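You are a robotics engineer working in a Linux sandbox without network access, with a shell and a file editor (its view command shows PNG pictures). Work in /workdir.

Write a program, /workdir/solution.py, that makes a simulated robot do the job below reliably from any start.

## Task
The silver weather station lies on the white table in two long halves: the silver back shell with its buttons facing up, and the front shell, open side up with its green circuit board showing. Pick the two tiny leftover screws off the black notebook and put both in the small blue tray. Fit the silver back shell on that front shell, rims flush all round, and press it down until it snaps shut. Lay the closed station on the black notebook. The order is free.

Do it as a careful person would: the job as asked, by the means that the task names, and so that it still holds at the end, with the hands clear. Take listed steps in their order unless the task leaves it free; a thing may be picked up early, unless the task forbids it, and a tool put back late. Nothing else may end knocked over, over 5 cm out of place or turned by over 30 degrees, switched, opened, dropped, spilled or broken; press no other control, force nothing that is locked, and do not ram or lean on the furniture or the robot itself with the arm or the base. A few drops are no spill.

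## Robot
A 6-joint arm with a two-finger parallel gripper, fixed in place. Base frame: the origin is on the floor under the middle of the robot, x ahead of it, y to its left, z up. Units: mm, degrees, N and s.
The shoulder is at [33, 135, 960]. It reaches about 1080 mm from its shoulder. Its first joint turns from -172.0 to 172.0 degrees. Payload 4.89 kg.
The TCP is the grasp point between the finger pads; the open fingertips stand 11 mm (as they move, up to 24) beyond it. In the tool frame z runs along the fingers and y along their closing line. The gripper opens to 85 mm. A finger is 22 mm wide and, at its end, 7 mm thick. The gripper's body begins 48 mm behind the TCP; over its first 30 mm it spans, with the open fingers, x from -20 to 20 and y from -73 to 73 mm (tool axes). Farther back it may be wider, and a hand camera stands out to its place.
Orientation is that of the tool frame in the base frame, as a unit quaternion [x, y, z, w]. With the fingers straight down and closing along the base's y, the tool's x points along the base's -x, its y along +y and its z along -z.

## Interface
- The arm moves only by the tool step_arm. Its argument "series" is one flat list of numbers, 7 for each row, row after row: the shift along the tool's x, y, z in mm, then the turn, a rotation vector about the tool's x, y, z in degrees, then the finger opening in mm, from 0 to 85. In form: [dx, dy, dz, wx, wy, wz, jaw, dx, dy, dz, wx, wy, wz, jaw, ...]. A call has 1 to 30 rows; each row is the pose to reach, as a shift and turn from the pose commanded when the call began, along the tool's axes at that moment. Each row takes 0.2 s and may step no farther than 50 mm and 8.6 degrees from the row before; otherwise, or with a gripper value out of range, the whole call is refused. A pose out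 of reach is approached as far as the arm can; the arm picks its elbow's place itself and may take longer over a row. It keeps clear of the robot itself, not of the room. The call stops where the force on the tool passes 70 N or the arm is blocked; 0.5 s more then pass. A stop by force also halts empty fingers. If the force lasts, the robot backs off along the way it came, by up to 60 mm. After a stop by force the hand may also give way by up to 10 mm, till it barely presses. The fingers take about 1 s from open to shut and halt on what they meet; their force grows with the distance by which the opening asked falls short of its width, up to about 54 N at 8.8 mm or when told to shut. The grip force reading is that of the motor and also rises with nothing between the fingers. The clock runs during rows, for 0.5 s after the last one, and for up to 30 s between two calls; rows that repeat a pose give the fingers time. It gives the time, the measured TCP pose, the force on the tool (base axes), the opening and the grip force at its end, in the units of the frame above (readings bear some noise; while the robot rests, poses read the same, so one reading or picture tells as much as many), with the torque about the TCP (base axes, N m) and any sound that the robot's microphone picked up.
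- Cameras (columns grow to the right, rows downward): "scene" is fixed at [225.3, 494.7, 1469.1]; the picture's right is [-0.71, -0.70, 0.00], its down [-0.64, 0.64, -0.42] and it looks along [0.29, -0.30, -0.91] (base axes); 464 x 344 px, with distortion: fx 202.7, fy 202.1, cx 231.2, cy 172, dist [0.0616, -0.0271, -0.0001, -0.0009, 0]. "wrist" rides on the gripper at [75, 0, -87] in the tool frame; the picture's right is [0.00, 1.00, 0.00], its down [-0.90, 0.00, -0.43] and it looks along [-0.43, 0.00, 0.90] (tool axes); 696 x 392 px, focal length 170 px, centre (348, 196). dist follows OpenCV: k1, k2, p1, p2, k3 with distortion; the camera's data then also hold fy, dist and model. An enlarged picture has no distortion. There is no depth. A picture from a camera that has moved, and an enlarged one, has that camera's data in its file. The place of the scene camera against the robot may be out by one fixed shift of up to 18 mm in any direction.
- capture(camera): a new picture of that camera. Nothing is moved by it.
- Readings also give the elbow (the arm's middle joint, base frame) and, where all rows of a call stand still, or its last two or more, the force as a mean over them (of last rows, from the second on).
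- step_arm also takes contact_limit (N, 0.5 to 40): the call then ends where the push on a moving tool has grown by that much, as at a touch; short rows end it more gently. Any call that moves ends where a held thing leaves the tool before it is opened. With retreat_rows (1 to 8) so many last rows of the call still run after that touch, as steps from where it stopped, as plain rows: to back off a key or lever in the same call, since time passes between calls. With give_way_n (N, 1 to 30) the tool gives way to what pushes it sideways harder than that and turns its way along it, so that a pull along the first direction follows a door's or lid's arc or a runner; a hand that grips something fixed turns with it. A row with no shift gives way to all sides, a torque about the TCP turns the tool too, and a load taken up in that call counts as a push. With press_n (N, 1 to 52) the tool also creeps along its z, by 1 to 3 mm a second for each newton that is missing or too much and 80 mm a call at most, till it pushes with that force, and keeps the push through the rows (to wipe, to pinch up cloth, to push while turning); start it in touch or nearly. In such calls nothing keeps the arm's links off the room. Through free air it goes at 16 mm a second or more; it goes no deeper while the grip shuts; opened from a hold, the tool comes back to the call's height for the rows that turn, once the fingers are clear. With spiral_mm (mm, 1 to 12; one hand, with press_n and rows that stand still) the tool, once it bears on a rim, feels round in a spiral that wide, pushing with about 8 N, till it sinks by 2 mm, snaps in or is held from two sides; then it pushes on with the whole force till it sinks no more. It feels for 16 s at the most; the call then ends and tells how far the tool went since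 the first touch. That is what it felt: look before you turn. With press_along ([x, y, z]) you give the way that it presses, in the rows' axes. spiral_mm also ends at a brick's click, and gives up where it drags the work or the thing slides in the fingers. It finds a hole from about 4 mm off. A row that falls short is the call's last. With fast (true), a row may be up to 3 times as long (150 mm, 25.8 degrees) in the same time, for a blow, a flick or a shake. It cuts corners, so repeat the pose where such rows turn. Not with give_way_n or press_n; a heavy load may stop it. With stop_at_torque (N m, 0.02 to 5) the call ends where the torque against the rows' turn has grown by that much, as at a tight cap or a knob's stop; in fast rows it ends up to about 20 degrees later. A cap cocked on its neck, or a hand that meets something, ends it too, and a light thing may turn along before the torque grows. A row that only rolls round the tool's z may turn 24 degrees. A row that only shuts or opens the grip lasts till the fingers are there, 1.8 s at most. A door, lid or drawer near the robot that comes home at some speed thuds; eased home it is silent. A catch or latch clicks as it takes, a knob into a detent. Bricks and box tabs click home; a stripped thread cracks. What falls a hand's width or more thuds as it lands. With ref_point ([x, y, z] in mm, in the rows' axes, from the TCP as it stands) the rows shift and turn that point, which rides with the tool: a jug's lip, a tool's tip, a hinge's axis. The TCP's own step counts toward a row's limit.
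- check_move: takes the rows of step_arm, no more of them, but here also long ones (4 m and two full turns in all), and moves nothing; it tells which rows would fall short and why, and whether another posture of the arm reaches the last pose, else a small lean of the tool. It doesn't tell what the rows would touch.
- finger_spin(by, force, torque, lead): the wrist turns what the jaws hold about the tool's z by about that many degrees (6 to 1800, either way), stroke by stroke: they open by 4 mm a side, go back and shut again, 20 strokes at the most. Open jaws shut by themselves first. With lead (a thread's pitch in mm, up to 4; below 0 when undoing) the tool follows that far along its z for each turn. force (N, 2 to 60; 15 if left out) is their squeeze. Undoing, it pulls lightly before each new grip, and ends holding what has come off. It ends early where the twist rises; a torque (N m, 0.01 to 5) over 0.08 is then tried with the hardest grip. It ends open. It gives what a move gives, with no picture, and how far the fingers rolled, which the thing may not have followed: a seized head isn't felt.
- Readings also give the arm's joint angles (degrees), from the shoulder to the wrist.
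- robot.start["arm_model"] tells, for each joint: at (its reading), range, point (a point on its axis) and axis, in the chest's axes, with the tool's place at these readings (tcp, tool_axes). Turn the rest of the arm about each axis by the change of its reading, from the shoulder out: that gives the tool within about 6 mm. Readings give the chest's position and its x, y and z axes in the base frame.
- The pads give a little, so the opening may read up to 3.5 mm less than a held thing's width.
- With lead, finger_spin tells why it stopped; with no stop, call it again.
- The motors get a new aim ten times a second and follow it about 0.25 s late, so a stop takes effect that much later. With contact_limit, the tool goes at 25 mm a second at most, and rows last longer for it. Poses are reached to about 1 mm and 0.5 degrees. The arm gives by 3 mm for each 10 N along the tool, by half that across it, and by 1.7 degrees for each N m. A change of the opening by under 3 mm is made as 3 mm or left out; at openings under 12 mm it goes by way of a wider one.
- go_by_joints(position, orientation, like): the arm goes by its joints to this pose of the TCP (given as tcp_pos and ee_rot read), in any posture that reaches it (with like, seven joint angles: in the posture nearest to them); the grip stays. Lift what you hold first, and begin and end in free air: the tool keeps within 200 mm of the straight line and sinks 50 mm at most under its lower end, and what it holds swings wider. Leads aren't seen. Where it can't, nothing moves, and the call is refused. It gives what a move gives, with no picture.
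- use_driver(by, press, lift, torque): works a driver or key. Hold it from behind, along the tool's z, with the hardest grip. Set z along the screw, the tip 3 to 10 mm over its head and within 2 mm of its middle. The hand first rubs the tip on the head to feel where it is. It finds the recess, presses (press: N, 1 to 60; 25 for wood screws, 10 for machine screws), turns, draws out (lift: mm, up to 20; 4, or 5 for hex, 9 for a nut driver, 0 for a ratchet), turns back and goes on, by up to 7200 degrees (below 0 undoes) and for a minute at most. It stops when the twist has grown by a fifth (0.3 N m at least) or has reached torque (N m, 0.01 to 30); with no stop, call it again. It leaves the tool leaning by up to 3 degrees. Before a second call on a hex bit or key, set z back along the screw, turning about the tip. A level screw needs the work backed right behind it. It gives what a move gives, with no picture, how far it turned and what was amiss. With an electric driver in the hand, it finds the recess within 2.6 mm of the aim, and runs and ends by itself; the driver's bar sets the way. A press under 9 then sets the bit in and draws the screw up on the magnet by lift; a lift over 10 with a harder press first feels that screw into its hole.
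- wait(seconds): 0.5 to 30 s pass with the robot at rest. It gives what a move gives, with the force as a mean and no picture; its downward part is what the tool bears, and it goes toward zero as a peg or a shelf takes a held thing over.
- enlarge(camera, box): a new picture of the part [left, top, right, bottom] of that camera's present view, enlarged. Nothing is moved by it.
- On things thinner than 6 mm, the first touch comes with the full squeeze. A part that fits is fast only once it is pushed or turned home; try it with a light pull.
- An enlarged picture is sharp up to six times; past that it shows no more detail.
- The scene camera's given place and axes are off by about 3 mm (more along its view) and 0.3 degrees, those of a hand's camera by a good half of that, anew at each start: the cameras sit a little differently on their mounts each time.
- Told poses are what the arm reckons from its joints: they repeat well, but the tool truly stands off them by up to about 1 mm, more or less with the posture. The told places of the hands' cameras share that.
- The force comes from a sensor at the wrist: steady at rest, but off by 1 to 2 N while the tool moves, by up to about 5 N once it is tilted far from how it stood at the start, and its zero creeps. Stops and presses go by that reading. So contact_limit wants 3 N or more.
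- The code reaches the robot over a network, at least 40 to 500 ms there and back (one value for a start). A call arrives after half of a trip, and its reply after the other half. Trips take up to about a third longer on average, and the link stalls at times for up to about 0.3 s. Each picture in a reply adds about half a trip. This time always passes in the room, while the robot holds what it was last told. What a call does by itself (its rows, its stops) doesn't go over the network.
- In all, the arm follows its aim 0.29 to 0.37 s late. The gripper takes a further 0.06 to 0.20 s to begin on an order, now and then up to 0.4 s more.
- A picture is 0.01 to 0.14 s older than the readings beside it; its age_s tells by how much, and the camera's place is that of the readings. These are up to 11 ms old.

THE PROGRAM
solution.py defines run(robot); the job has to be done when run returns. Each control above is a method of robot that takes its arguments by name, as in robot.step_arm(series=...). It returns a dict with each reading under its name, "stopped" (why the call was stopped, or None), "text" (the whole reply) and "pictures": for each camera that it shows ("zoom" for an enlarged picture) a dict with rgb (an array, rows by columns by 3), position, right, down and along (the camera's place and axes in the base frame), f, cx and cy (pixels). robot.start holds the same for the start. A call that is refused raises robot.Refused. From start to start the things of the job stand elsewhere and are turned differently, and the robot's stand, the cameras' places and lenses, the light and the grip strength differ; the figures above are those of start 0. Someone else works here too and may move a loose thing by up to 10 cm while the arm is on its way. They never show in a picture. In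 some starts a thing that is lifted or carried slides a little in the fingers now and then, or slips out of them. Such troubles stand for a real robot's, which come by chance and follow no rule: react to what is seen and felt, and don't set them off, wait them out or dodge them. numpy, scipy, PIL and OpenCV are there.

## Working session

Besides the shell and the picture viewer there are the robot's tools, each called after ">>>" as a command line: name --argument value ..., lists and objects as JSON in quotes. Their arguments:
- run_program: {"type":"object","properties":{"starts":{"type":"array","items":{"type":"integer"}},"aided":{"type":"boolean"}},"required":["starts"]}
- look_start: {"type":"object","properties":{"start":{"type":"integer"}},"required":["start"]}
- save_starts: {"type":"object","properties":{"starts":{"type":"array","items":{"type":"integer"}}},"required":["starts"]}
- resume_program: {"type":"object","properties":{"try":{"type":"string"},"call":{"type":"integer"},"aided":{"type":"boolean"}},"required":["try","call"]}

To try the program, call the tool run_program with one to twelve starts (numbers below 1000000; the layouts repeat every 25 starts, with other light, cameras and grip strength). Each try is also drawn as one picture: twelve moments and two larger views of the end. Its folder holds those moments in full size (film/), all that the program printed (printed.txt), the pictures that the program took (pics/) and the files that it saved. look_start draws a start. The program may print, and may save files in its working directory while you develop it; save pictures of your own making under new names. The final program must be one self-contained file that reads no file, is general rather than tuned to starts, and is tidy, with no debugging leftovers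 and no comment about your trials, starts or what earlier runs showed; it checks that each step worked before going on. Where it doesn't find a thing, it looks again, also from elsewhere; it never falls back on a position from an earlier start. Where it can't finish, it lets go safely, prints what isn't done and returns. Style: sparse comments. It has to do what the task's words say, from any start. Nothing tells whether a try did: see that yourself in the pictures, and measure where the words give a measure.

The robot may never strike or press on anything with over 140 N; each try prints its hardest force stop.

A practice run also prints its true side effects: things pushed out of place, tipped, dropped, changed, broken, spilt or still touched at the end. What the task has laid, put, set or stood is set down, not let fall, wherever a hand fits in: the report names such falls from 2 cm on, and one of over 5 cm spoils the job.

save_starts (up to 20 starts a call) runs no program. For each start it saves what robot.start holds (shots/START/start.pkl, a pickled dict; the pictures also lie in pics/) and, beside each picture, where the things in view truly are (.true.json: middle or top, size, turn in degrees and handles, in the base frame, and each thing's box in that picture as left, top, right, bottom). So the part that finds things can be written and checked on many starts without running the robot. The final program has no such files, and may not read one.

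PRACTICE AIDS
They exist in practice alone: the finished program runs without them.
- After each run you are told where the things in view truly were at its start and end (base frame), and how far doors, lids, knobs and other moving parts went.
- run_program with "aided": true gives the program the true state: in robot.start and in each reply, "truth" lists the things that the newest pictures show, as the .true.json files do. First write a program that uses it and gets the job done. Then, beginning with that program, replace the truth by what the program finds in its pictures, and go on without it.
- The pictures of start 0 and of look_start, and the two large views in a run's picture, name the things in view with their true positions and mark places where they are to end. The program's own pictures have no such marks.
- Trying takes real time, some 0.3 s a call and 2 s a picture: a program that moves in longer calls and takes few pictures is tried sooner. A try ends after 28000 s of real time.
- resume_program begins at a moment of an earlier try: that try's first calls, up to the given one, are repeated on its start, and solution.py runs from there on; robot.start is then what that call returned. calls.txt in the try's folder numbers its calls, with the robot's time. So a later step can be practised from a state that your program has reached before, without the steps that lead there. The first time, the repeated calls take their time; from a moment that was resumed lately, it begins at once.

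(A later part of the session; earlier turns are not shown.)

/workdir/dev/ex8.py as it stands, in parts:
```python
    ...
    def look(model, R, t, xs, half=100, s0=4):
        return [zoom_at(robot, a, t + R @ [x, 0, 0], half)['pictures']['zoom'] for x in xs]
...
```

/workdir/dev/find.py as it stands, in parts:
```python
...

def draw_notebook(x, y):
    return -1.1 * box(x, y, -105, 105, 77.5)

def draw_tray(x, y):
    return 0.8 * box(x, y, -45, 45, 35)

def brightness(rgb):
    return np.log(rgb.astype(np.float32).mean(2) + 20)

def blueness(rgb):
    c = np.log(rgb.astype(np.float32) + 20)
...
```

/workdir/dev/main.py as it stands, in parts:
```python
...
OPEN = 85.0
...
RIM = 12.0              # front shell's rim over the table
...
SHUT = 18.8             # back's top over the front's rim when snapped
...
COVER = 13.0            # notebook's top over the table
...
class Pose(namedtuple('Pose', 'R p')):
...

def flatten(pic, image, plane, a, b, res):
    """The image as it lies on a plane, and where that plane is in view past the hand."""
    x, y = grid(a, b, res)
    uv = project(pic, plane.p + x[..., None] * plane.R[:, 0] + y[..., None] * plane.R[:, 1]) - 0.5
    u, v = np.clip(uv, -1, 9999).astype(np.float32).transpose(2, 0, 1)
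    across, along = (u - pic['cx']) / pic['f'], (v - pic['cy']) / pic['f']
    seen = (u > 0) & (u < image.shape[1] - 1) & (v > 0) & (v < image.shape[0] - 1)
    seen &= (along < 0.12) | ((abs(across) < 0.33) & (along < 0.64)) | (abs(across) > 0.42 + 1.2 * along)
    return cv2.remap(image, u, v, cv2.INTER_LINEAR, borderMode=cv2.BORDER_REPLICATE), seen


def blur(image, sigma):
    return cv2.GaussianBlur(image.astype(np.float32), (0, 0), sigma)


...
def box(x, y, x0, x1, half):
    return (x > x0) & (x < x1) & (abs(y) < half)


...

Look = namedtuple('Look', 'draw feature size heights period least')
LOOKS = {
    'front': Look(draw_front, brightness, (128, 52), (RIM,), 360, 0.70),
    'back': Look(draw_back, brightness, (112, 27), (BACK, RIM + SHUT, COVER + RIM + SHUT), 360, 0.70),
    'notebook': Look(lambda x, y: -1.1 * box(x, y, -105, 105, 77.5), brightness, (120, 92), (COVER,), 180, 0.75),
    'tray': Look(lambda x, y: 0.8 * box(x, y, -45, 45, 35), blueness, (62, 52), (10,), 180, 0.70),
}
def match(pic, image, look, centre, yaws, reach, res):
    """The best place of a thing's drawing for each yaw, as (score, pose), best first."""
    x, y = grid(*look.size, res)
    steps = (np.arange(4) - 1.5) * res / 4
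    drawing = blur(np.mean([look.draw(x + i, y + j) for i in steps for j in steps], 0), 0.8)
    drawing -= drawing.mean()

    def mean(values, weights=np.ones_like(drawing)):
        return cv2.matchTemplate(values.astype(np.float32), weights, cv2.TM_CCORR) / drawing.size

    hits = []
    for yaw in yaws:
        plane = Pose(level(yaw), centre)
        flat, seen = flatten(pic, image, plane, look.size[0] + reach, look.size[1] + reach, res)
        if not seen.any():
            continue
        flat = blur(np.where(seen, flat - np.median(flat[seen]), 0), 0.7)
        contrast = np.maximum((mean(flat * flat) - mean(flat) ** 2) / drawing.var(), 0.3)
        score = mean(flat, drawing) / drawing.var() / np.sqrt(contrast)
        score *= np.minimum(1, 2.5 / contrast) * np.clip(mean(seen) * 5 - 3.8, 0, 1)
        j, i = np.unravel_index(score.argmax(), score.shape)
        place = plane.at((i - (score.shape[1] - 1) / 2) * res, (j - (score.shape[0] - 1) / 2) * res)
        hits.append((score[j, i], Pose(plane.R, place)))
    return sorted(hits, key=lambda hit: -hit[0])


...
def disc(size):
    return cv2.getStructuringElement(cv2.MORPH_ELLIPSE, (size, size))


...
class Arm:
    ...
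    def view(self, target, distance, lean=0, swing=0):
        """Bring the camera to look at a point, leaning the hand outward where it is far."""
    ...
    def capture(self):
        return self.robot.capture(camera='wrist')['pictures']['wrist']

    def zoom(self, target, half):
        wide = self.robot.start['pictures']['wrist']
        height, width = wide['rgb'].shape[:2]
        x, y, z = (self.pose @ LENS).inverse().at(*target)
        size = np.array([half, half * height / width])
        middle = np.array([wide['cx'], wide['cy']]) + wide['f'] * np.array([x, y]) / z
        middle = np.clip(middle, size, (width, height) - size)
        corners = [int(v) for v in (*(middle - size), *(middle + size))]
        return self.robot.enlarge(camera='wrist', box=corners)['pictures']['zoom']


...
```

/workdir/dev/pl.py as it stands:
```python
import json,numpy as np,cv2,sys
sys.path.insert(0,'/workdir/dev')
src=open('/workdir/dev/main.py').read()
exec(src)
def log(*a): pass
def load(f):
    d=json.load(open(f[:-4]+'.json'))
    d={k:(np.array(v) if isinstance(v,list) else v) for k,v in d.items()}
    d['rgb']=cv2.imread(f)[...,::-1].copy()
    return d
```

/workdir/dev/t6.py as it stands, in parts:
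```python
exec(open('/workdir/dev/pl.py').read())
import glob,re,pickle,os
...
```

```bash
cd /workdir && python3 - <<'EOF'
s=open('dev/main.py').read()
old=s[s.index("    across, along = (u - pic['cx'])"):s.index("    return cv2.remap(image, u, v")]
new='''    seen = (u > 0) & (u < image.shape[1] - 1) & (v > 0) & (v < image.shape[0] - 1)
    seen &= past_hand((u - pic['cx']) / pic['f'], (v - pic['cy']) / pic['f'], pic['opening'] / OPEN)
'''
s=s.replace(old,new)
s=s.replace("def flatten(pic, image,",'''def past_hand(right, below, spread):
    """Whether a line of sight passes the fingers, which are spread from 0 to 1."""
    between = (abs(right) < 0.36 * spread - 0.03) & (below < 0.64)
    return (below < 0.06 + 0.06 * spread) | between | (abs(right) > 0.42 * spread + 1.2 * below)


def flatten(pic, image,''')
s=s.replace("return self.robot.capture(camera='wrist')['pictures']['wrist']","return dict(self.robot.capture(camera='wrist')['pictures']['wrist'], opening=self.opening)")
s=s.replace("return self.robot.enlarge(camera='wrist', box=corners)['pictures']['zoom']","return dict(self.robot.enlarge(camera='wrist', box=corners)['pictures']['zoom'], opening=self.opening)")
old=s[s.index("        flat = blur(np.where(seen, flat - np.median"):s.index("        j, i = np.unravel_index(score.argmax(), score.shape)\n        place")]
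new='''        flat = blur(np.where(seen, flat - np.median(flat[seen]), 0), 0.7) * seen
        shown = np.maximum(mean(seen), 0.1)
        light, drawn = mean(flat) / shown, mean(seen, drawing) / shown
        spread = np.maximum(mean(seen, drawing ** 2) / shown - drawn ** 2, 0.3 * drawing.var())
        contrast = np.maximum((mean(flat * flat) / shown - light ** 2) / spread, 0.3)
        score = (mean(flat, drawing) / shown - light * drawn) / spread / np.sqrt(contrast)
        score *= np.minimum(1, 2.5 / contrast) * np.clip(1 + 5 * (shown - look.shown), 0, 1)
'''
s=s.replace(old,new)
s=s.replace("'draw feature size heights period least')","'draw feature size heights period least shown')")
s=s.replace("(RIM,), 360, 0.70)","(RIM,), 360, 0.70, 0.96)").replace("COVER + RIM + SHUT), 360, 0.70)","COVER + RIM + SHUT), 360, 0.70, 0.96)")
s=s.replace("    'notebook': Look(lambda x, y: -1.1 * box(x, y, -105, 105, 77.5), brightness, (120, 92), (COVER,), 180, 0.75),\n    'tray': Look(lambda x, y: 0.8 * box(x, y, -45, 45, 35), blueness, (62, 52), (10,), 180, 0.70),",
"    'notebook': Look(draw_notebook, brightness, (120, 92), (COVER,), 180, 0.75, 0.9),\n    'tray': Look(draw_tray, blueness, (62, 52), (10,), 180, 0.70, 0.55),")
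s=s.replace("Look = namedtuple(",'''def draw_notebook(x, y):
    return -1.1 * box(x, y, -105, 105, 77.5)


def draw_tray(x, y):
    return 0.8 * box(x, y, -45, 45, 35)


# A match needs a score of at least `least`, and loses some where less than the part `shown` is in view.
Look = namedtuple(''')
open('dev/main.py','w').write(s)
s=open('dev/pl.py').read()
s=s.replace("def load(f):","def load(f,opening=85.):").replace("    return d","    d['opening']=opening\n    return d")
open('dev/pl.py','w').write(s)
EOF
cat > dev/t7.py <<'EOF'
exec(open('/workdir/dev/pl.py').read())
import glob
def shut(im): return im[230:260,340:356].mean()<45
T=[]
fs=[f for f in sorted(glob.glob('runs/033_start222/pics/*wrist.png')) if shut(cv2.imread(f))]
print(len(fs))
for f,o in [(fs[0],3),(fs[1],3),(fs[3],3),('runs/032_start206/pics/014_wrist.png',85)]:
    pic=load(f); im=pic['rgb'][...,::-1].copy()
    v,u=np.mgrid[:392,:696]
    m=past_hand((u-pic['cx'])/pic['f'],(v-pic['cy'])/pic['f'],o/85)
    im[cv2.morphologyEx(np.uint8(m),cv2.MORPH_GRADIENT,disc(3))>0]=(0,0,255); T.append(im)
cv2.imwrite('pics/a.png',np.vstack([np.hstack(T[:2]),np.hstack(T[2:])]))
EOF
python3 dev/t7.py
```

```text
1Traceback (most recent call last):
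  File "/workdir/dev/t7.py", line 7, in <module>
    for f,o in [(fs[0],3),(fs[1],3),(fs[3],3),('runs/032_start206/pics/014_wrist.png',85)]:
                           ~~^^^
IndexError: list index out of range
```

View /workdir/pics/a.png

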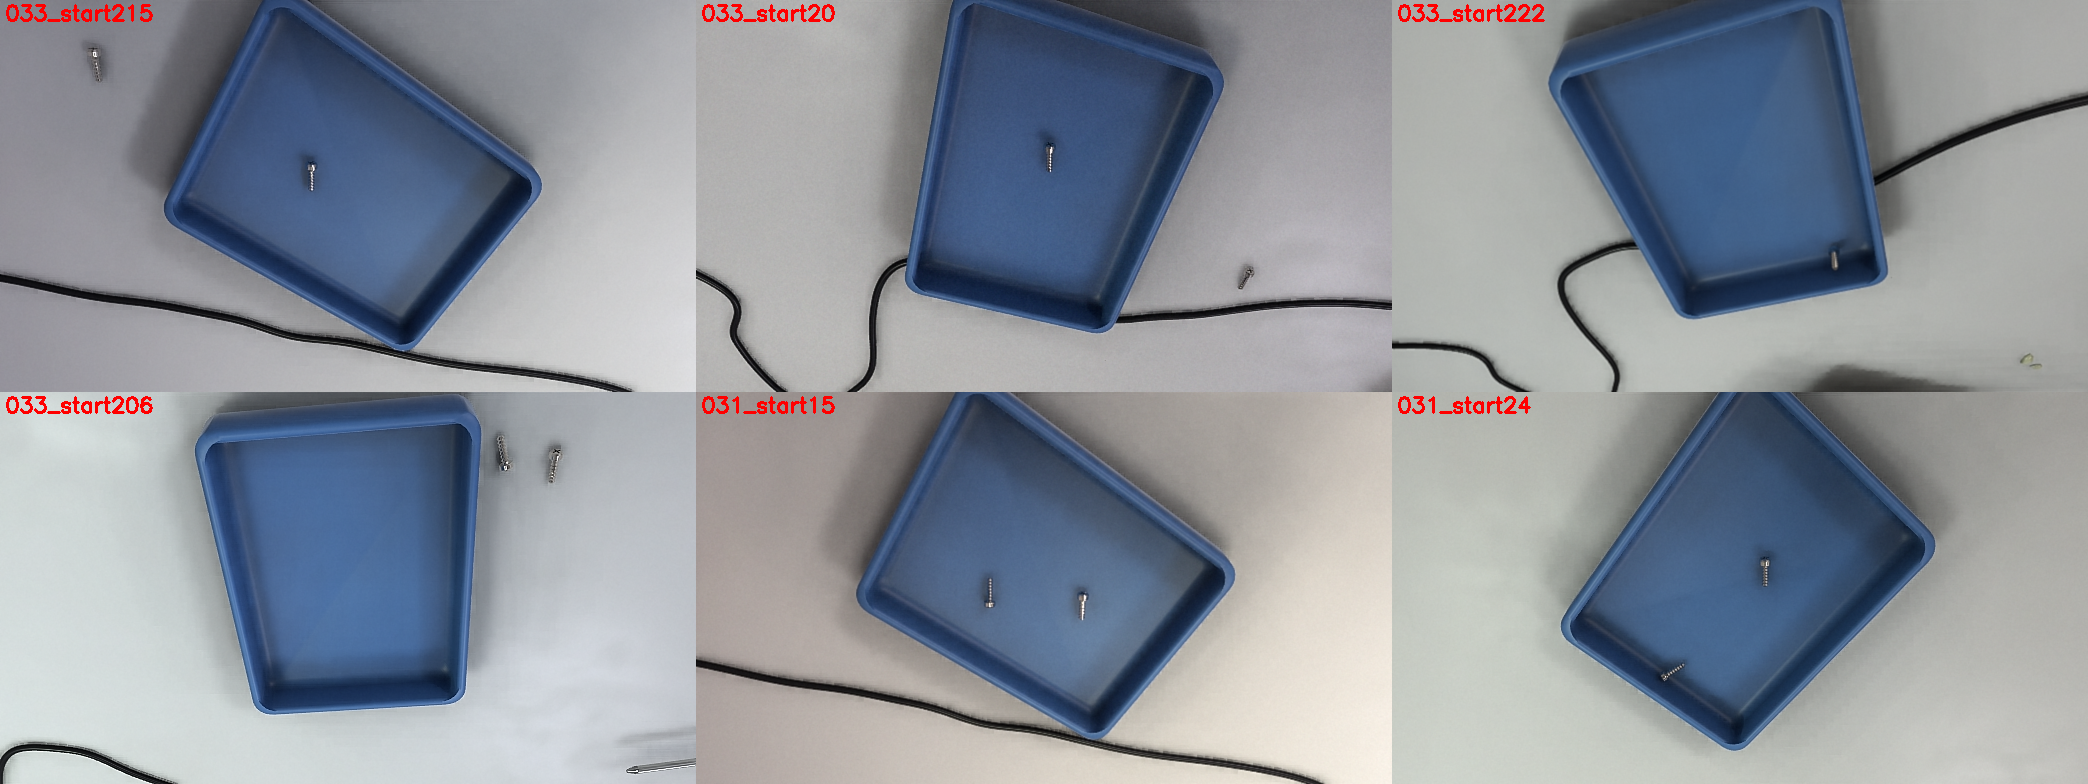

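```bash
cd /workdir && wc -l dev/main.py && sed -n 1,330p dev/main.py
```

```text
929 dev/main.py
"""Close the weather station, put the loose screws in the tray and lay the station on the notebook."""
from collections import namedtuple
from itertools import chain, islice, permutations

import cv2
import numpy as np
from scipy import ndimage
from scipy.optimize import least_squares
from scipy.spatial.transform import Rotation

UP = np.array([0.0, 0.0, 1.0])
SHOULDER = np.array([33.0, 135.0, 960.0])
TABLE = 760.0
CLEAR = TABLE + 95      # TCP height at which the hand passes over everything on the table
LOW = 26.0              # height over the table at which a screw is carried
TIP = 23.8              # nearly shut fingertips beyond the TCP
OPEN = 85.0
MARK_RES = 0.125        # mm per pixel at which the shells' marks are sought
FINE = 0.16             # the same for screws

# Both shells have x toward the wide end; z is zero on the front's rim and on the back's top.
RIM = 12.0              # front shell's rim over the table
BACK = 19.5             # top of the loose back shell over the table
SHUT = 18.8             # back's top over the front's rim when snapped
SEATED = 19.85          # the same when it only rests on the catches
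GRIP_X = -8.0
COVER = 13.0            # notebook's top over the table
AXIS = 1.5              # middle of a lying screw over the ground
SIZES = {'notebook': (105, 77.5), 'tray': (45, 35), 'back': (118, 43)}      # half length and width
# Ways to pinch a screw, as (twist, shift along the pads, lean), the surest first.
PINCHES = sorted([(twist, shift, 0) for twist in range(-80, 81, 20) for shift in (0, 4, -4, 7, -7)]
                 + [(twist, 0, lean) for twist in range(-80, 81, 20) for lean in (3, 6, 9, 13, 18, 24)],
                 key=lambda way: abs(way[0]) / 6 + abs(way[1]) / 3 + way[2])
POSTS = [(x, s * y) for x, y in ((-108, 21.74), (-22, 26.87), (92, 28)) for s in (1, -1)]
CHIPS = [(-88.85, 13.4), (-66.8, 5.4), (-44.83, 7.4), (-22.8, 9.4), (-0.8, 11.4), (21.2, 13.4)]
MARKS = {
    'front': [('post', (x, y, 0)) for x, y in POSTS] + [('chip', (x, y, -4.1)) for x, y in CHIPS],
    'back': [('hole', (x, y, 0)) for x, y in POSTS]
    + [('slits', (-29.2, 0, 0)), ('grill', (2.66, 0, 0)), ('keyhole', (81.95, 0, 0))],
}


class Trouble(Exception):
    """A step did not work; it may be tried again."""


# ---------------------------------------------------------------- geometry

class Pose(namedtuple('Pose', 'R p')):
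    def at(self, x=0.0, y=0.0, z=0.0):
        return self.p + self.R @ (x, y, z)

    def __matmul__(self, other):
        return Pose(self.R @ other.R, self.at(*other.p))

    def inverse(self):
        return Pose(self.R.T, -self.R.T @ self.p)

    def moved(self, shift):
        return Pose(self.R, self.p + shift)

    def at_height(self, z):
        return Pose(self.R, np.r_[self.p[:2], z])

    @property
    def yaw(self):
        return bearing(self.R[:, 0])

    @property
    def tilt(self):
        return np.degrees(np.arccos(min(1.0, abs(self.R[2, 2]))))


def bearing(v):
    return np.degrees(np.arctan2(v[1], v[0]))


def wrap(angle, period=360):
    return (angle + period / 2) % period - period / 2


def apart(a, b):
    return np.linalg.norm((a - b)[:2])


def turn(vector):
    return Rotation.from_rotvec(np.radians(vector)).as_matrix()


def turn_of(R):
    return np.degrees(Rotation.from_matrix(R).as_rotvec())


def level(yaw):
    return turn(yaw * UP)


def down(yaw, lean=0.0):
    """Tool axes with the camera's side toward yaw and the fingers leaning away from it."""
    return level(yaw) @ turn((180, 0, 0)) @ turn((0, -lean, 0))


def detour(station, a, b):
    """The corners to pass between a and b so as to keep off the station."""
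    corners = [station.at(x, y) for x in (-165, 165) for y in (-95, 95)]

    def cost(via):
        legs = list(zip([a, *via], [*via, b]))
        local = abs((np.concatenate([np.linspace(p, q, 40) for p, q in legs]) - station.p) @ station.R)
        depth = np.minimum(145 - local[:, 0], 75 - local[:, 1]).max()
        return sum(apart(p, q) for p, q in legs) + 10 * max(depth, 0)

    return min((via for n in range(3) for via in permutations(corners, n)), key=cost)


# Columns: the picture's right, its down and the line of sight, in the tool's frame.
LENS = Pose(np.array([[0, -0.9022, -0.4313], [1, 0, 0], [0, -0.4313, 0.9022]]), np.array([75.0, 0, -87]))
GRIP = Pose(down(180), np.array([GRIP_X, 0, 0]))


# ---------------------------------------------------------------- vision

def project(pic, X):
    d = np.asarray(X, float) - pic['position']
    depth = np.maximum(d @ pic['along'], 1e-3)
    return np.stack([pic['cx'] + pic['f'] * (d @ pic['right']) / depth,
                     pic['cy'] + pic['f'] * (d @ pic['down']) / depth], -1)


def slide_to(pic, X, z):
    """The point at height z on the line of sight through X."""
    ray = X - pic['position']
    return pic['position'] + ray * (z - pic['position'][2]) / ray[2]


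def grid(a, b, res):
    return np.meshgrid(*(np.arange(-round(h / res), round(h / res) + 1) * res for h in (a, b)))


def past_hand(right, below, spread):
    """Whether a line of sight passes the fingers, which are spread from 0 to 1."""
    between = (abs(right) < 0.36 * spread - 0.03) & (below < 0.64)
    return (below < 0.06 + 0.06 * spread) | between | (abs(right) > 0.42 * spread + 1.2 * below)


def flatten(pic, image, plane, a, b, res):
    """The image as it lies on a plane, and where that plane is in view past the hand."""
    x, y = grid(a, b, res)
    uv = project(pic, plane.p + x[..., None] * plane.R[:, 0] + y[..., None] * plane.R[:, 1]) - 0.5
    u, v = np.clip(uv, -1, 9999).astype(np.float32).transpose(2, 0, 1)
    seen = (u > 0) & (u < image.shape[1] - 1) & (v > 0) & (v < image.shape[0] - 1)
    seen &= past_hand((u - pic['cx']) / pic['f'], (v - pic['cy']) / pic['f'], pic['opening'] / OPEN)
    return cv2.remap(image, u, v, cv2.INTER_LINEAR, borderMode=cv2.BORDER_REPLICATE), seen


def blur(image, sigma):
    return cv2.GaussianBlur(image.astype(np.float32), (0, 0), sigma)


def brightness(rgb):
    return np.log(rgb.astype(np.float32).mean(2) + 20)


def blueness(rgb):
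    c = np.log(rgb.astype(np.float32) + 20)
    blue = c[..., 2] - c[..., 0]
    return np.clip(blue - np.median(blue), 0, 0.8)


def box(x, y, x0, x1, half):
    return (x > x0) & (x < x1) & (abs(y) < half)


def outline(x, y):
    return (x > -116) & (x < 117 - y * y / 140) & (abs(y) < 35.6 + 0.0575 * x)


def draw_front(x, y):
    return np.select([box(x, y, 92, 109, 12), box(x, y, -97, 69, 18), outline(x, y)], [-0.3, -0.8, -1.6], 0.0)


def draw_back(x, y):
    holes = [np.hypot(x - a, y - b) < 2.6 for a, b in POSTS] + [np.hypot(x - 82, y) < 4, box(x, y, 82, 92, 1.6)]
    buttons = [np.hypot(x - 45.5, abs(y) - b) < 4.3 for b in (5.7, 17.2)]
    vents = box(x, y, -36, -22, 11) | box(x, y, -12, 17, 9)
    parts = [np.any(holes, 0), np.any(buttons, 0), box(x, y, 34, 56, 24), vents, box(x, y, 62, 74, 15)]
    return np.select(parts, [-0.9, -0.2, -0.9, -0.42, -0.1], -0.27)


def draw_notebook(x, y):
    return -1.1 * box(x, y, -105, 105, 77.5)


def draw_tray(x, y):
    return 0.8 * box(x, y, -45, 45, 35)


# A match needs a score of at least `least`, and loses some where less than the part `shown` is in view.
Look = namedtuple('Look', 'draw feature size heights period least shown')
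LOOKS = {
    'front': Look(draw_front, brightness, (128, 52), (RIM,), 360, 0.70, 0.96),
    'back': Look(draw_back, brightness, (112, 27), (BACK, RIM + SHUT, COVER + RIM + SHUT), 360, 0.70, 0.96),
    'notebook': Look(draw_notebook, brightness, (120, 92), (COVER,), 180, 0.75, 0.9),
    'tray': Look(draw_tray, blueness, (62, 52), (10,), 180, 0.70, 0.55),
}


def match(pic, image, look, centre, yaws, reach, res):
    """The best place of a thing's drawing for each yaw, as (score, pose), best first."""
    x, y = grid(*look.size, res)
    steps = (np.arange(4) - 1.5) * res / 4
    drawing = blur(np.mean([look.draw(x + i, y + j) for i in steps for j in steps], 0), 0.8)
    drawing -= drawing.mean()

    def mean(values, weights=np.ones_like(drawing)):
        return cv2.matchTemplate(values.astype(np.float32), weights, cv2.TM_CCORR) / drawing.size

    hits = []
    for yaw in yaws:
        plane = Pose(level(yaw), centre)
        flat, seen = flatten(pic, image, plane, look.size[0] + reach, look.size[1] + reach, res)
        if not seen.any():
            continue
        flat = blur(np.where(seen, flat - np.median(flat[seen]), 0), 0.7) * seen
        shown = np.maximum(mean(seen), 0.1)
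        light, drawn = mean(flat) / shown, mean(seen, drawing) / shown
        spread = np.maximum(mean(seen, drawing ** 2) / shown - drawn ** 2, 0.3 * drawing.var())
        contrast = np.maximum((mean(flat * flat) / shown - light ** 2) / spread, 0.3)
        score = (mean(flat, drawing) / shown - light * drawn) / spread / np.sqrt(contrast)
        score *= np.minimum(1, 2.5 / contrast) * np.clip(1 + 5 * (shown - look.shown), 0, 1)
        j, i = np.unravel_index(score.argmax(), score.shape)
        place = plane.at((i - (score.shape[1] - 1) / 2) * res, (j - (score.shape[0] - 1) / 2) * res)
        hits.append((score[j, i], Pose(plane.R, place)))
    return sorted(hits, key=lambda hit: -hit[0])


def spot(pic, kind, around, reach, leeway=0.0):
    """A thing's pose to a few millimetres, or None."""
    look = LOOKS[kind]
    image = look.feature(pic['rgb'])
    hits = [(look.least - leeway, None)]
    for height in look.heights:
        centre, guesses = np.r_[around[:2], TABLE + height], []
        for _, pose in match(pic, blur(image, 1.0), look, centre, np.arange(0, look.period, 6), reach, 3.0):
            if len(guesses) < 4 and all(apart(pose.p, g.p) > 30 or abs(wrap(pose.yaw - g.yaw)) > 20 for g in guesses):
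                guesses.append(pose)
                hits += match(pic, image, look, pose.p, pose.yaw + np.arange(-6, 7), 10, 1.0)[:1]
    log('   spot', kind, [round(float(h[0]), 2) for h in hits[1:]], max(hits, key=lambda hit: hit[0])[1])  # dbg
    return max(hits, key=lambda hit: hit[0])[1]


def draw_mark(kind):
    a, b = {'slits': (8, 13), 'grill': (16, 12), 'keyhole': (5, 5), 'chip': (2.25, 1.75)}.get(kind, (3.5, 3.5))
    x, y = grid(a, b, MARK_RES)
    r = np.hypot(x, y)

    def bars(width, *spec):
        return np.any([(abs(abs(x) - c) < width) & (abs(y) < half) for c, half in spec], 0)

    light = {'post': (r < 2.85) & (r > 0.75), 'hole': r > 2.55, 'chip': box(x, y, -1.2, 1.2, 0.75),
             'slits': ~bars(0.7, (2, 10.8), (6, 10.8)), 'grill': ~bars(0.8, (13.75, 6.9), (8.25, 8.5), (2.75, 10)),
             'keyhole': (r > 3.8) & ~box(x, y, 0, 9, 1.6)}[kind]
    return blur(light, 1.2), a, b


def find_mark(pic, plane, kind, reach):
    """The pixel of a small mark that lies within reach of the plane's origin, or None."""
    drawing, a, b = draw_mark(kind)
    flat, seen = flatten(pic, pic['rgb'], plane, a + reach, b + reach, MARK_RES)
    if not seen.any():
        return None
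    score = cv2.matchTemplate(flat.astype(np.float32).mean(2), drawing, cv2.TM_CCOEFF_NORMED)
    score[cv2.matchTemplate((~seen).astype(np.float32), np.ones_like(drawing), cv2.TM_CCORR) > 0.5] = 0
    j, i = np.unravel_index(score.argmax(), score.shape)
    if score[j, i] < 0.78 or not (0 < i < score.shape[1] - 1 and 0 < j < score.shape[0] - 1):
        return None

    def peak(before, top, after):
        return (after - before) / max(2 * (2 * top - before - after), 1e-9)

    x, y = i + peak(*score[j, i - 1:i + 2]), j + peak(*score[j - 1:j + 2, i])
    return project(pic, plane.at(x * MARK_RES - reach, y * MARK_RES - reach))


def fit_shell(pics, kind, pose):
    """A shell's full pose from its marks, given a rough one; None if too few marks agree."""
    for reach in (18, 4, 1.5):
        found = [(pic, mark, find_mark(pic, Pose(pose.R, pose.at(*mark)), name, reach))
                 for pic in pics for name, mark in MARKS[kind] if name != 'chip' or reach < 5]
        found = [f for f in found if f[2] is not None]
        if len(found) < 2:
            return None

        def changed(w, pose=pose):
            return Pose(pose.R @ turn(w[:3] / 2), pose.p + w[3:])

        def misses(w):
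            trial = changed(w)
            return np.concatenate([project(pic, trial.at(*mark)) - pixel for pic, mark, pixel in found] + [w * stiff])

        stiff = np.array([1, 1, 0.1, 0.05, 0.05, 0.5]) * (0.5 if reach > 5 else 0.01)
        result = least_squares(misses, np.zeros(6), loss='soft_l1', f_scale=0.5)
        pose = changed(result.x)
    errors = np.linalg.norm(result.fun[:-6].reshape(-1, 2), axis=1)
    good = np.array(list({mark for (_, mark, _), error in zip(found, errors) if error < 1.2}))
    log('   fit', kind, len(good), len(found), '%.2f' % errors.max(), pose)  # dbg
    return pose if len(good) >= 4 and np.ptp(good[:, 0]) > 60 and np.ptp(good[:, 1]) > 40 else None


def disc(size):
    return cv2.getStructuringElement(cv2.MORPH_ELLIPSE, (size, size))


def darkness(flat, seen):
    """Where something much darker than the table lies."""
    return flat < np.percentile(flat[seen], 75) - 0.9


def dark_spots(pic, centre):
    """Points of the cord and of other dark things round a screw on the table."""
    flat, seen = flatten(pic, blur(brightness(pic['rgb']), 3), Pose(np.eye(3), centre), 30, 30, 0.5)
    x, y = grid(30, 30, 0.5)
    return centre + np.dstack([x, y, 0 * x])[darkness(flat, seen) & seen]


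def footprint(pic, z):
    """The middle, on the plane at height z, of what a picture shows, and its half sizes there."""
    height, width = pic['rgb'].shape[:2]
    rays = [pic['f'] * pic['along'] + (u - pic['cx']) * pic['right'] + (v - pic['cy']) * pic['down']
            for u in (0, width) for v in (0, height)]
```

```bash
cd /workdir && sed -n 330,660p dev/main.py
```

```text
            for u in (0, width) for v in (0, height)]
    R = level(bearing(pic['right']))
    corners = np.array([slide_to(pic, pic['position'] + ray, z) for ray in rays]) @ R
    return Pose(R, R @ (corners.min(0) + corners.max(0)) / 2), *np.minimum(np.ptp(corners, axis=0)[:2] / 2, 120)


def patches(mask, x, y):
    """Yields each patch of a mask that has a screw's size: its pixels and the pose, with x toward the head."""
    mask = cv2.morphologyEx(np.uint8(mask), cv2.MORPH_CLOSE, disc(5))
    labels, _ = ndimage.label(cv2.morphologyEx(mask, cv2.MORPH_OPEN, disc(9)))
    for label, part in enumerate(ndimage.find_objects(labels), 1):
        patch = labels[part] == label
        if not 14 < patch.sum() * FINE ** 2 < 60:
            continue
        points = np.c_[x[part][patch], y[part][patch]]
        axes = np.linalg.svd(points - points.mean(0), full_matrices=False)[2]
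        spread = points @ axes.T
        length, width = np.ptp(spread, axis=0)
        middle = (spread.min(0) + spread.max(0)) / 2 @ axes
        head = axes[0] * np.sign(spread[:, 0] @ spread[:, 1] ** 2)
        if 5 < length < 14 and 3.2 < width < 7.5:
            log('   blob %.1f x %.1f area %.0f' % (length, width, len(points) * FINE ** 2))  # dbg
            yield labels == label, Pose(level(bearing(head)), np.r_[middle, 0])


def find_screws(pic, z):
    """Poses of the screws at height z in a sharp enlargement: patches of fine detail, or small light ones."""
    plane, a, b = footprint(pic, z)
    flat, seen = flatten(pic, brightness(pic['rgb']), plane, a, b, FINE)
    if not seen.any():
        return []
    flat = blur(flat, 0.6)
    detail = cv2.morphologyEx(flat, cv2.MORPH_CLOSE, disc(9)) - cv2.morphologyEx(flat, cv2.MORPH_OPEN, disc(9))
    grain = cv2.medianBlur(np.uint8(np.minimum(detail * 1000, 255)), 81) / 1000
    rough = blur(detail, 2) > 1.5 * grain + 0.03
    if z < TABLE + 3:
        rough &= cv2.dilate(np.uint8(darkness(blur(flat, 3), seen)), disc(11)) == 0
    light = cv2.morphologyEx(blur(flat, 1), cv2.MORPH_TOPHAT, disc(35)) > 0.3
    screws = []
    for mask in (rough | light, rough):
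        for patch, pose in patches(mask, *grid(a, b, FINE)):
            screw = plane @ pose
            if seen[patch].all() and rough[patch].mean() > 0.5 and all(apart(screw.p, s.p) > 6 for s in screws):
                screws.append(screw)
    return screws


def lightness(pic, screw):
    """How much lighter a screw is than the ground round it."""
    flat, _ = flatten(pic, brightness(pic['rgb']), screw, 9, 9, 0.2)
    x, y = grid(9, 9, 0.2)
    return flat[box(x, y, -4, 4, 1.2)].mean() - np.median(flat[np.hypot(x, y) > 6])


def on_spiral(book, place):
    """Whether a point lies on the wire loops along the notebook's near edge."""
    x, y, _ = book.inverse().at(*place)
    return abs(x) < 108 and 66 < -y * np.sign(book.R[:, 1] @ book.p) < 90


def tray_contents(pic, tray):
    """Where screws lie in the tray: glinting grey islands in its blue; one of double size counts twice."""
    res, floor = 0.25, tray.at_height(TABLE + 5)
    flat, _ = flatten(pic, blueness(pic['rgb']), floor, 60, 50, res)
    red, _ = flatten(pic, brightness(pic['rgb'][..., :1]), floor, 60, 50, res)
    x, y = grid(60, 50, res)
    blue = blur(flat, 1.0) > 0.5 * np.median(flat[box(x, y, -30, 30, 20)])
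    glint = cv2.morphologyEx(blur(red, 0.7), cv2.MORPH_TOPHAT, disc(13)) > 0.45
    islands = ndimage.binary_fill_holes(blue) & ~blue
    labels, count = ndimage.label(cv2.dilate(np.uint8(islands), disc(5)))
    parts = [part for label in range(1, count + 1) if glint[part := islands & (labels == label)].any()]
    log('   islands', [(round(part.sum() * res ** 2), round(x[part].mean()), round(y[part].mean())) for part in parts])  # dbg
    return [floor.at(x[part].mean(), y[part].mean())
            for part in parts for least in (4, 28) if least < part.sum() * res ** 2 < 60]


def notebook_under(pic, book):
    """Whether the dark cover shows on both sides of the station, and ends where it should."""
    image = brightness(pic['rgb'])

    def samples(x):
        return [np.median(flatten(pic, image, Pose(book.R, book.at(x, y)), 4, 3, 1)[0]) for y in (-62, 62)]

    log('   under', np.round(samples(-85) + samples(-45) + samples(-125), 2))  # dbg
    return max(samples(-85) + samples(-45)) < max(samples(-125)) - 0.3


# ---------------------------------------------------------------- arm

class Arm:
    def __init__(self, robot):
        self.robot, self.reading = robot, robot.start
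        self.aim, self.jaw = self.pose, OPEN
        self.snapped = False
        self.bumped = False

    @property
    def pose(self):
        return Pose(Rotation.from_quat(self.reading['ee_rot']).as_matrix(), np.array(self.reading['tcp_pos'], float))

    @property
    def opening(self):
        return self.reading['opening']

    @property
    def holding(self):
        return self.opening > 1 and self.reading['finger_force'] > 6

    def row(self, pose):
        change = self.aim.inverse() @ pose
        return [float(v) for v in (*change.p, *turn_of(change.R), self.jaw)]

    def way(self, goal, step):
        """Poses on the straight line to the goal; the wrist rolls the way that avoids its end stop."""
        def split(pose):
            free = bearing(pose.p) + 170
            return np.r_[pose.p, free + wrap(pose.yaw - free), turn_of(down(pose.yaw).T @ pose.R)]

        a, b = split(self.aim), split(goal)
        n = max(1, np.linalg.norm((b - a)[:3]) / step, (abs(b[3] - a[3]) + np.linalg.norm((b - a)[4:])) / 8)
        return [Pose(down(c[3]) @ turn(c[4:]), c[:3]) for c in np.linspace(a, b, int(np.ceil(n)) + 1)[1:]]

    def follow(self, poses, **options):
        """Run through the poses; returns why the arm stopped early, if it did."""
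        if self.bumped and not options:
            options = {'contact_limit': 15}
        for k in range(0, len(poses), 20):
            part = poses[k:k + 20]
            self.reading = self.robot.step_arm(series=[v for pose in part for v in self.row(pose)], **options)
            self.aim = part[-1]
            self.snapped |= 'snap' in str(self.reading.get('heard'))
            log('     >', self.reading['time_s'], self.reading['tcp_pos'], self.reading['contact_force'], self.opening, self.reading['finger_force'], options, (self.reading['stopped'] or '')[:150], self.reading.get('heard', ''), 'SHORT' if 'short by' in self.reading['text'] else '')  # dbg
            if self.reading['stopped'] or 'short by' in self.reading['text']:
                why = self.reading['stopped'] or 'out of reach'
                self.aim = self.pose
                self.bumped |= 'passed its limit' in why or 'blocked' in why
                return why
        return None

    def move(self, goal, step=40, hold=1, **options):
        stop = self.follow(self.way(goal, step) + [goal] * hold, **options)
        if stop:
            raise Trouble(stop)

    def rise(self, z, step=25):
        if self.aim.p[2] < z - 1:
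            self.move(self.aim.at_height(z), step, hold=0)

    def travel(self, goal, jaw=OPEN):
        """Go with an empty hand, over the things on the table."""
        if apart(goal.p, self.aim.p) > 25 or np.linalg.norm(turn_of(self.aim.R.T @ goal.R)) > 15:
            self.rise(CLEAR)
            self.jaw = jaw
            if goal.p[2] < CLEAR:
                self.move(goal.at_height(CLEAR), hold=0)
        self.jaw = jaw
        if goal.p[2] < CLEAR - 25:
            self.move(goal, step=5, hold=3, contact_limit=8)
        else:
            self.move(goal, hold=3)

    def grip(self, jaw, hold=3):
        self.jaw = jaw
        self.follow([self.aim] * hold)

    def touch(self, depth, force=4, step=1.0):
        """Go down until something is met; tells whether it was."""
        return bool(self.follow(self.way(self.aim.moved(-depth * UP), step), contact_limit=force))

    def press(self, forces):
        """Push down ever harder until a snap is heard, then back off."""
        start = self.pose
        for force in forces:
            self.follow([self.aim] * 8, press_n=force)
            if self.snapped:
                break
        self.follow(self.way(self.aim.moved(60 * UP), 8) + [self.aim.moved(60 * UP)] * 2)
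        self.aim = self.pose
        self.rise(start.p[2] + 25)

    def reaches(self, pose, spare=25):
        outward = level(bearing(pose.p))[:, 0]
        reply = self.robot.check_move(series=self.row(pose.moved(spare * outward)))
        return 'every row is in reach' in reply

    def view(self, target, distance, lean=0, swing=0):
        """Bring the camera to look at a point, leaning the hand outward where it is far."""
        for lean in range(lean, 50, 10):
            R = down(bearing(target) + 180 + swing, lean)
            pose = Pose(R, target - distance * (R @ turn((0, -10, 0)) @ UP) - R @ LENS.p)
            if self.reaches(pose):
                return self.travel(pose)
        raise Trouble('a place to look from is out of reach')

    def capture(self):
        return dict(self.robot.capture(camera='wrist')['pictures']['wrist'], opening=self.opening)

    def zoom(self, target, half):
        wide = self.robot.start['pictures']['wrist']
        height, width = wide['rgb'].shape[:2]
        x, y, z = (self.pose @ LENS).inverse().at(*target)
        size = np.array([half, half * height / width])
        middle = np.array([wide['cx'], wide['cy']]) + wide['f'] * np.array([x, y]) / z
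        middle = np.clip(middle, size, (width, height) - size)
        corners = [int(v) for v in (*(middle - size), *(middle + size))]
        return dict(self.robot.enlarge(camera='wrist', box=corners)['pictures']['zoom'], opening=self.opening)


# ---------------------------------------------------------------- job

class Job:
    def __init__(self, robot):
        self.arm = Arm(robot)
        self.seen = {}
        self.front = None
        self.home = None
        self.held = None
        self.placed = 0
        self.handled = None
        self.skew = 0.0

    def sightings(self, kind):
        """Yields where a thing may lie: where it was, where it shows from close by the robot, and by the others."""
        if kind in self.seen:
            yield self.seen[kind].p
        for swing in (0, 25, -25, 12, -12, 50, -50, 80, -80):
            known = [pose.p for pose in self.seen.values()] or [self.arm.robot.start['tcp_pos']]
            heading = bearing(np.mean(known, 0) - SHOULDER) + swing
            outward = Pose(level(heading), SHOULDER)
            self.arm.travel(Pose(down(heading + 180, 30), outward.at(530)).at_height(TABLE + 270))
            pic = self.arm.capture()
            wanted = [other for other in LOOKS if other == kind or other not in self.seen]
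            found = {other: pose for other in wanted if (pose := spot(pic, other, outward.at(680), 380))}
            self.seen.update(found)
            if kind in found:
                yield found[kind].p
        yield from [pose.p for pose in self.seen.values()]

    def find(self, kind):
        """A thing's rough pose, from a picture taken straight toward it."""
        log('find', kind)  # dbg
        for target in self.sightings(kind):
            for _ in range(3):
                self.arm.view(target, 275, lean=20)
                pose = spot(self.arm.capture(), kind, target, 250)
                if not pose:
                    break
                self.seen[kind] = pose
                if apart(pose.p, target) < 100:
                    return pose
                target = pose.p
        raise Trouble(f'the {kind} was not found')

    def measure(self, kind, guess, places=(-95, -20, 80), half=100):
        return fit_shell([self.arm.zoom(guess.at(x), half) for x in places], kind, guess)

    def locate(self, kind):
        """A shell's exact pose, measured with the open hand right above its middle."""
        pose = self.seen.get(kind) or self.find(kind)
        for _ in range(5):
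            above = (Pose(level(pose.yaw), pose.p) @ GRIP).moved(60 * UP)
            self.arm.travel(above)
            exact = self.measure(kind, pose)
            if exact and np.linalg.norm(exact.p - pose.p) < 12:
                self.seen[kind] = exact
                return exact
            pose = exact or self.find(kind)
        raise Trouble(f'the {kind} shell could not be measured')

    def grasp(self, top, depth):
        """Take the back shell, or the whole station, by its long sides."""
        arm = self.arm
        if top.tilt > 20:
            raise Trouble('the shell lies too steeply to be gripped')
        goal = (top @ GRIP).moved(-depth * UP)
        arm.move(goal.at_height(top.p[2] + 22), step=20, hold=0)
        arm.move(goal, step=5, contact_limit=6)
        arm.grip(55, hold=5)
        self.held = arm.pose.inverse() @ top
        if not 66 < arm.opening < 78:
            raise Trouble('the grip missed the shell')

    def in_hand(self):
        """The pose of the held shell; keeps track of how it sits in the fingers."""
        arm = self.arm
        pose = arm.opening > 60 and self.measure('back', arm.pose @ self.held, (-95, -15), 120)
        if not pose:
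            raise Trouble('the shell has slipped')
        self.held = arm.pose.inverse() @ pose
        self.seen['back'] = pose
        self.skew = self.held.p[1]      # the shell is truly centred, so this is the camera's error
        log('   held', self.held)  # dbg
        return pose

    def carry(self, pose, step=25, hold=1):
        self.arm.move(pose @ self.held.inverse(), step, hold)

    def let_go(self):
        """Set down whatever is held and take the hand clear."""
        arm = self.arm
        if arm.holding:
            arm.touch(arm.aim.p[2] - TABLE, step=2)
            arm.grip(min(OPEN, arm.opening + 14))
        if self.held:
            self.seen['back'], self.held = arm.pose @ self.held, None
        arm.follow(arm.way(arm.aim.at_height(max(CLEAR, arm.aim.p[2])), 15))

    # ------------------------------------------------------------ closing the station

    def misfit(self, back):
        """How far the back's ends stand beside, and how high over, their places on the front."""
        ends = np.array([self.front.inverse().at(*back.at(x)) - (x, 0, 0) for x in (-110, 110)])
        log('   misfit', ends.round(2).tolist())  # dbg
        return np.linalg.norm(ends[:, :2], axis=1).max(), ends[:, 2].max()

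    def seat(self):
        """Lower the held back shell onto the front one until the rims engage."""
        arm = self.arm
        high = TABLE + BACK + 30
        for _ in range(5):
            arm.move(arm.aim.moved((high - (arm.pose @ self.held).p[2]) * UP), step=8)
            self.in_hand()
            side = self.front.R[:, 1] * np.sign(self.front.R[:, 1] @ self.front.p)
            self.carry(self.front.moved(85 * side).at_height(high), hold=3)
            front = self.measure('front', self.front, (-95, -10))
            if not front:
                self.front = None
                self.carry(self.home.at_height(high))
                raise Trouble('the front shell is not where it was')
            self.seen['front'] = self.front = Pose(level(front.yaw), np.r_[front.p[:2], self.front.p[2]])
            self.carry(self.front.at_height(high), hold=0)
```

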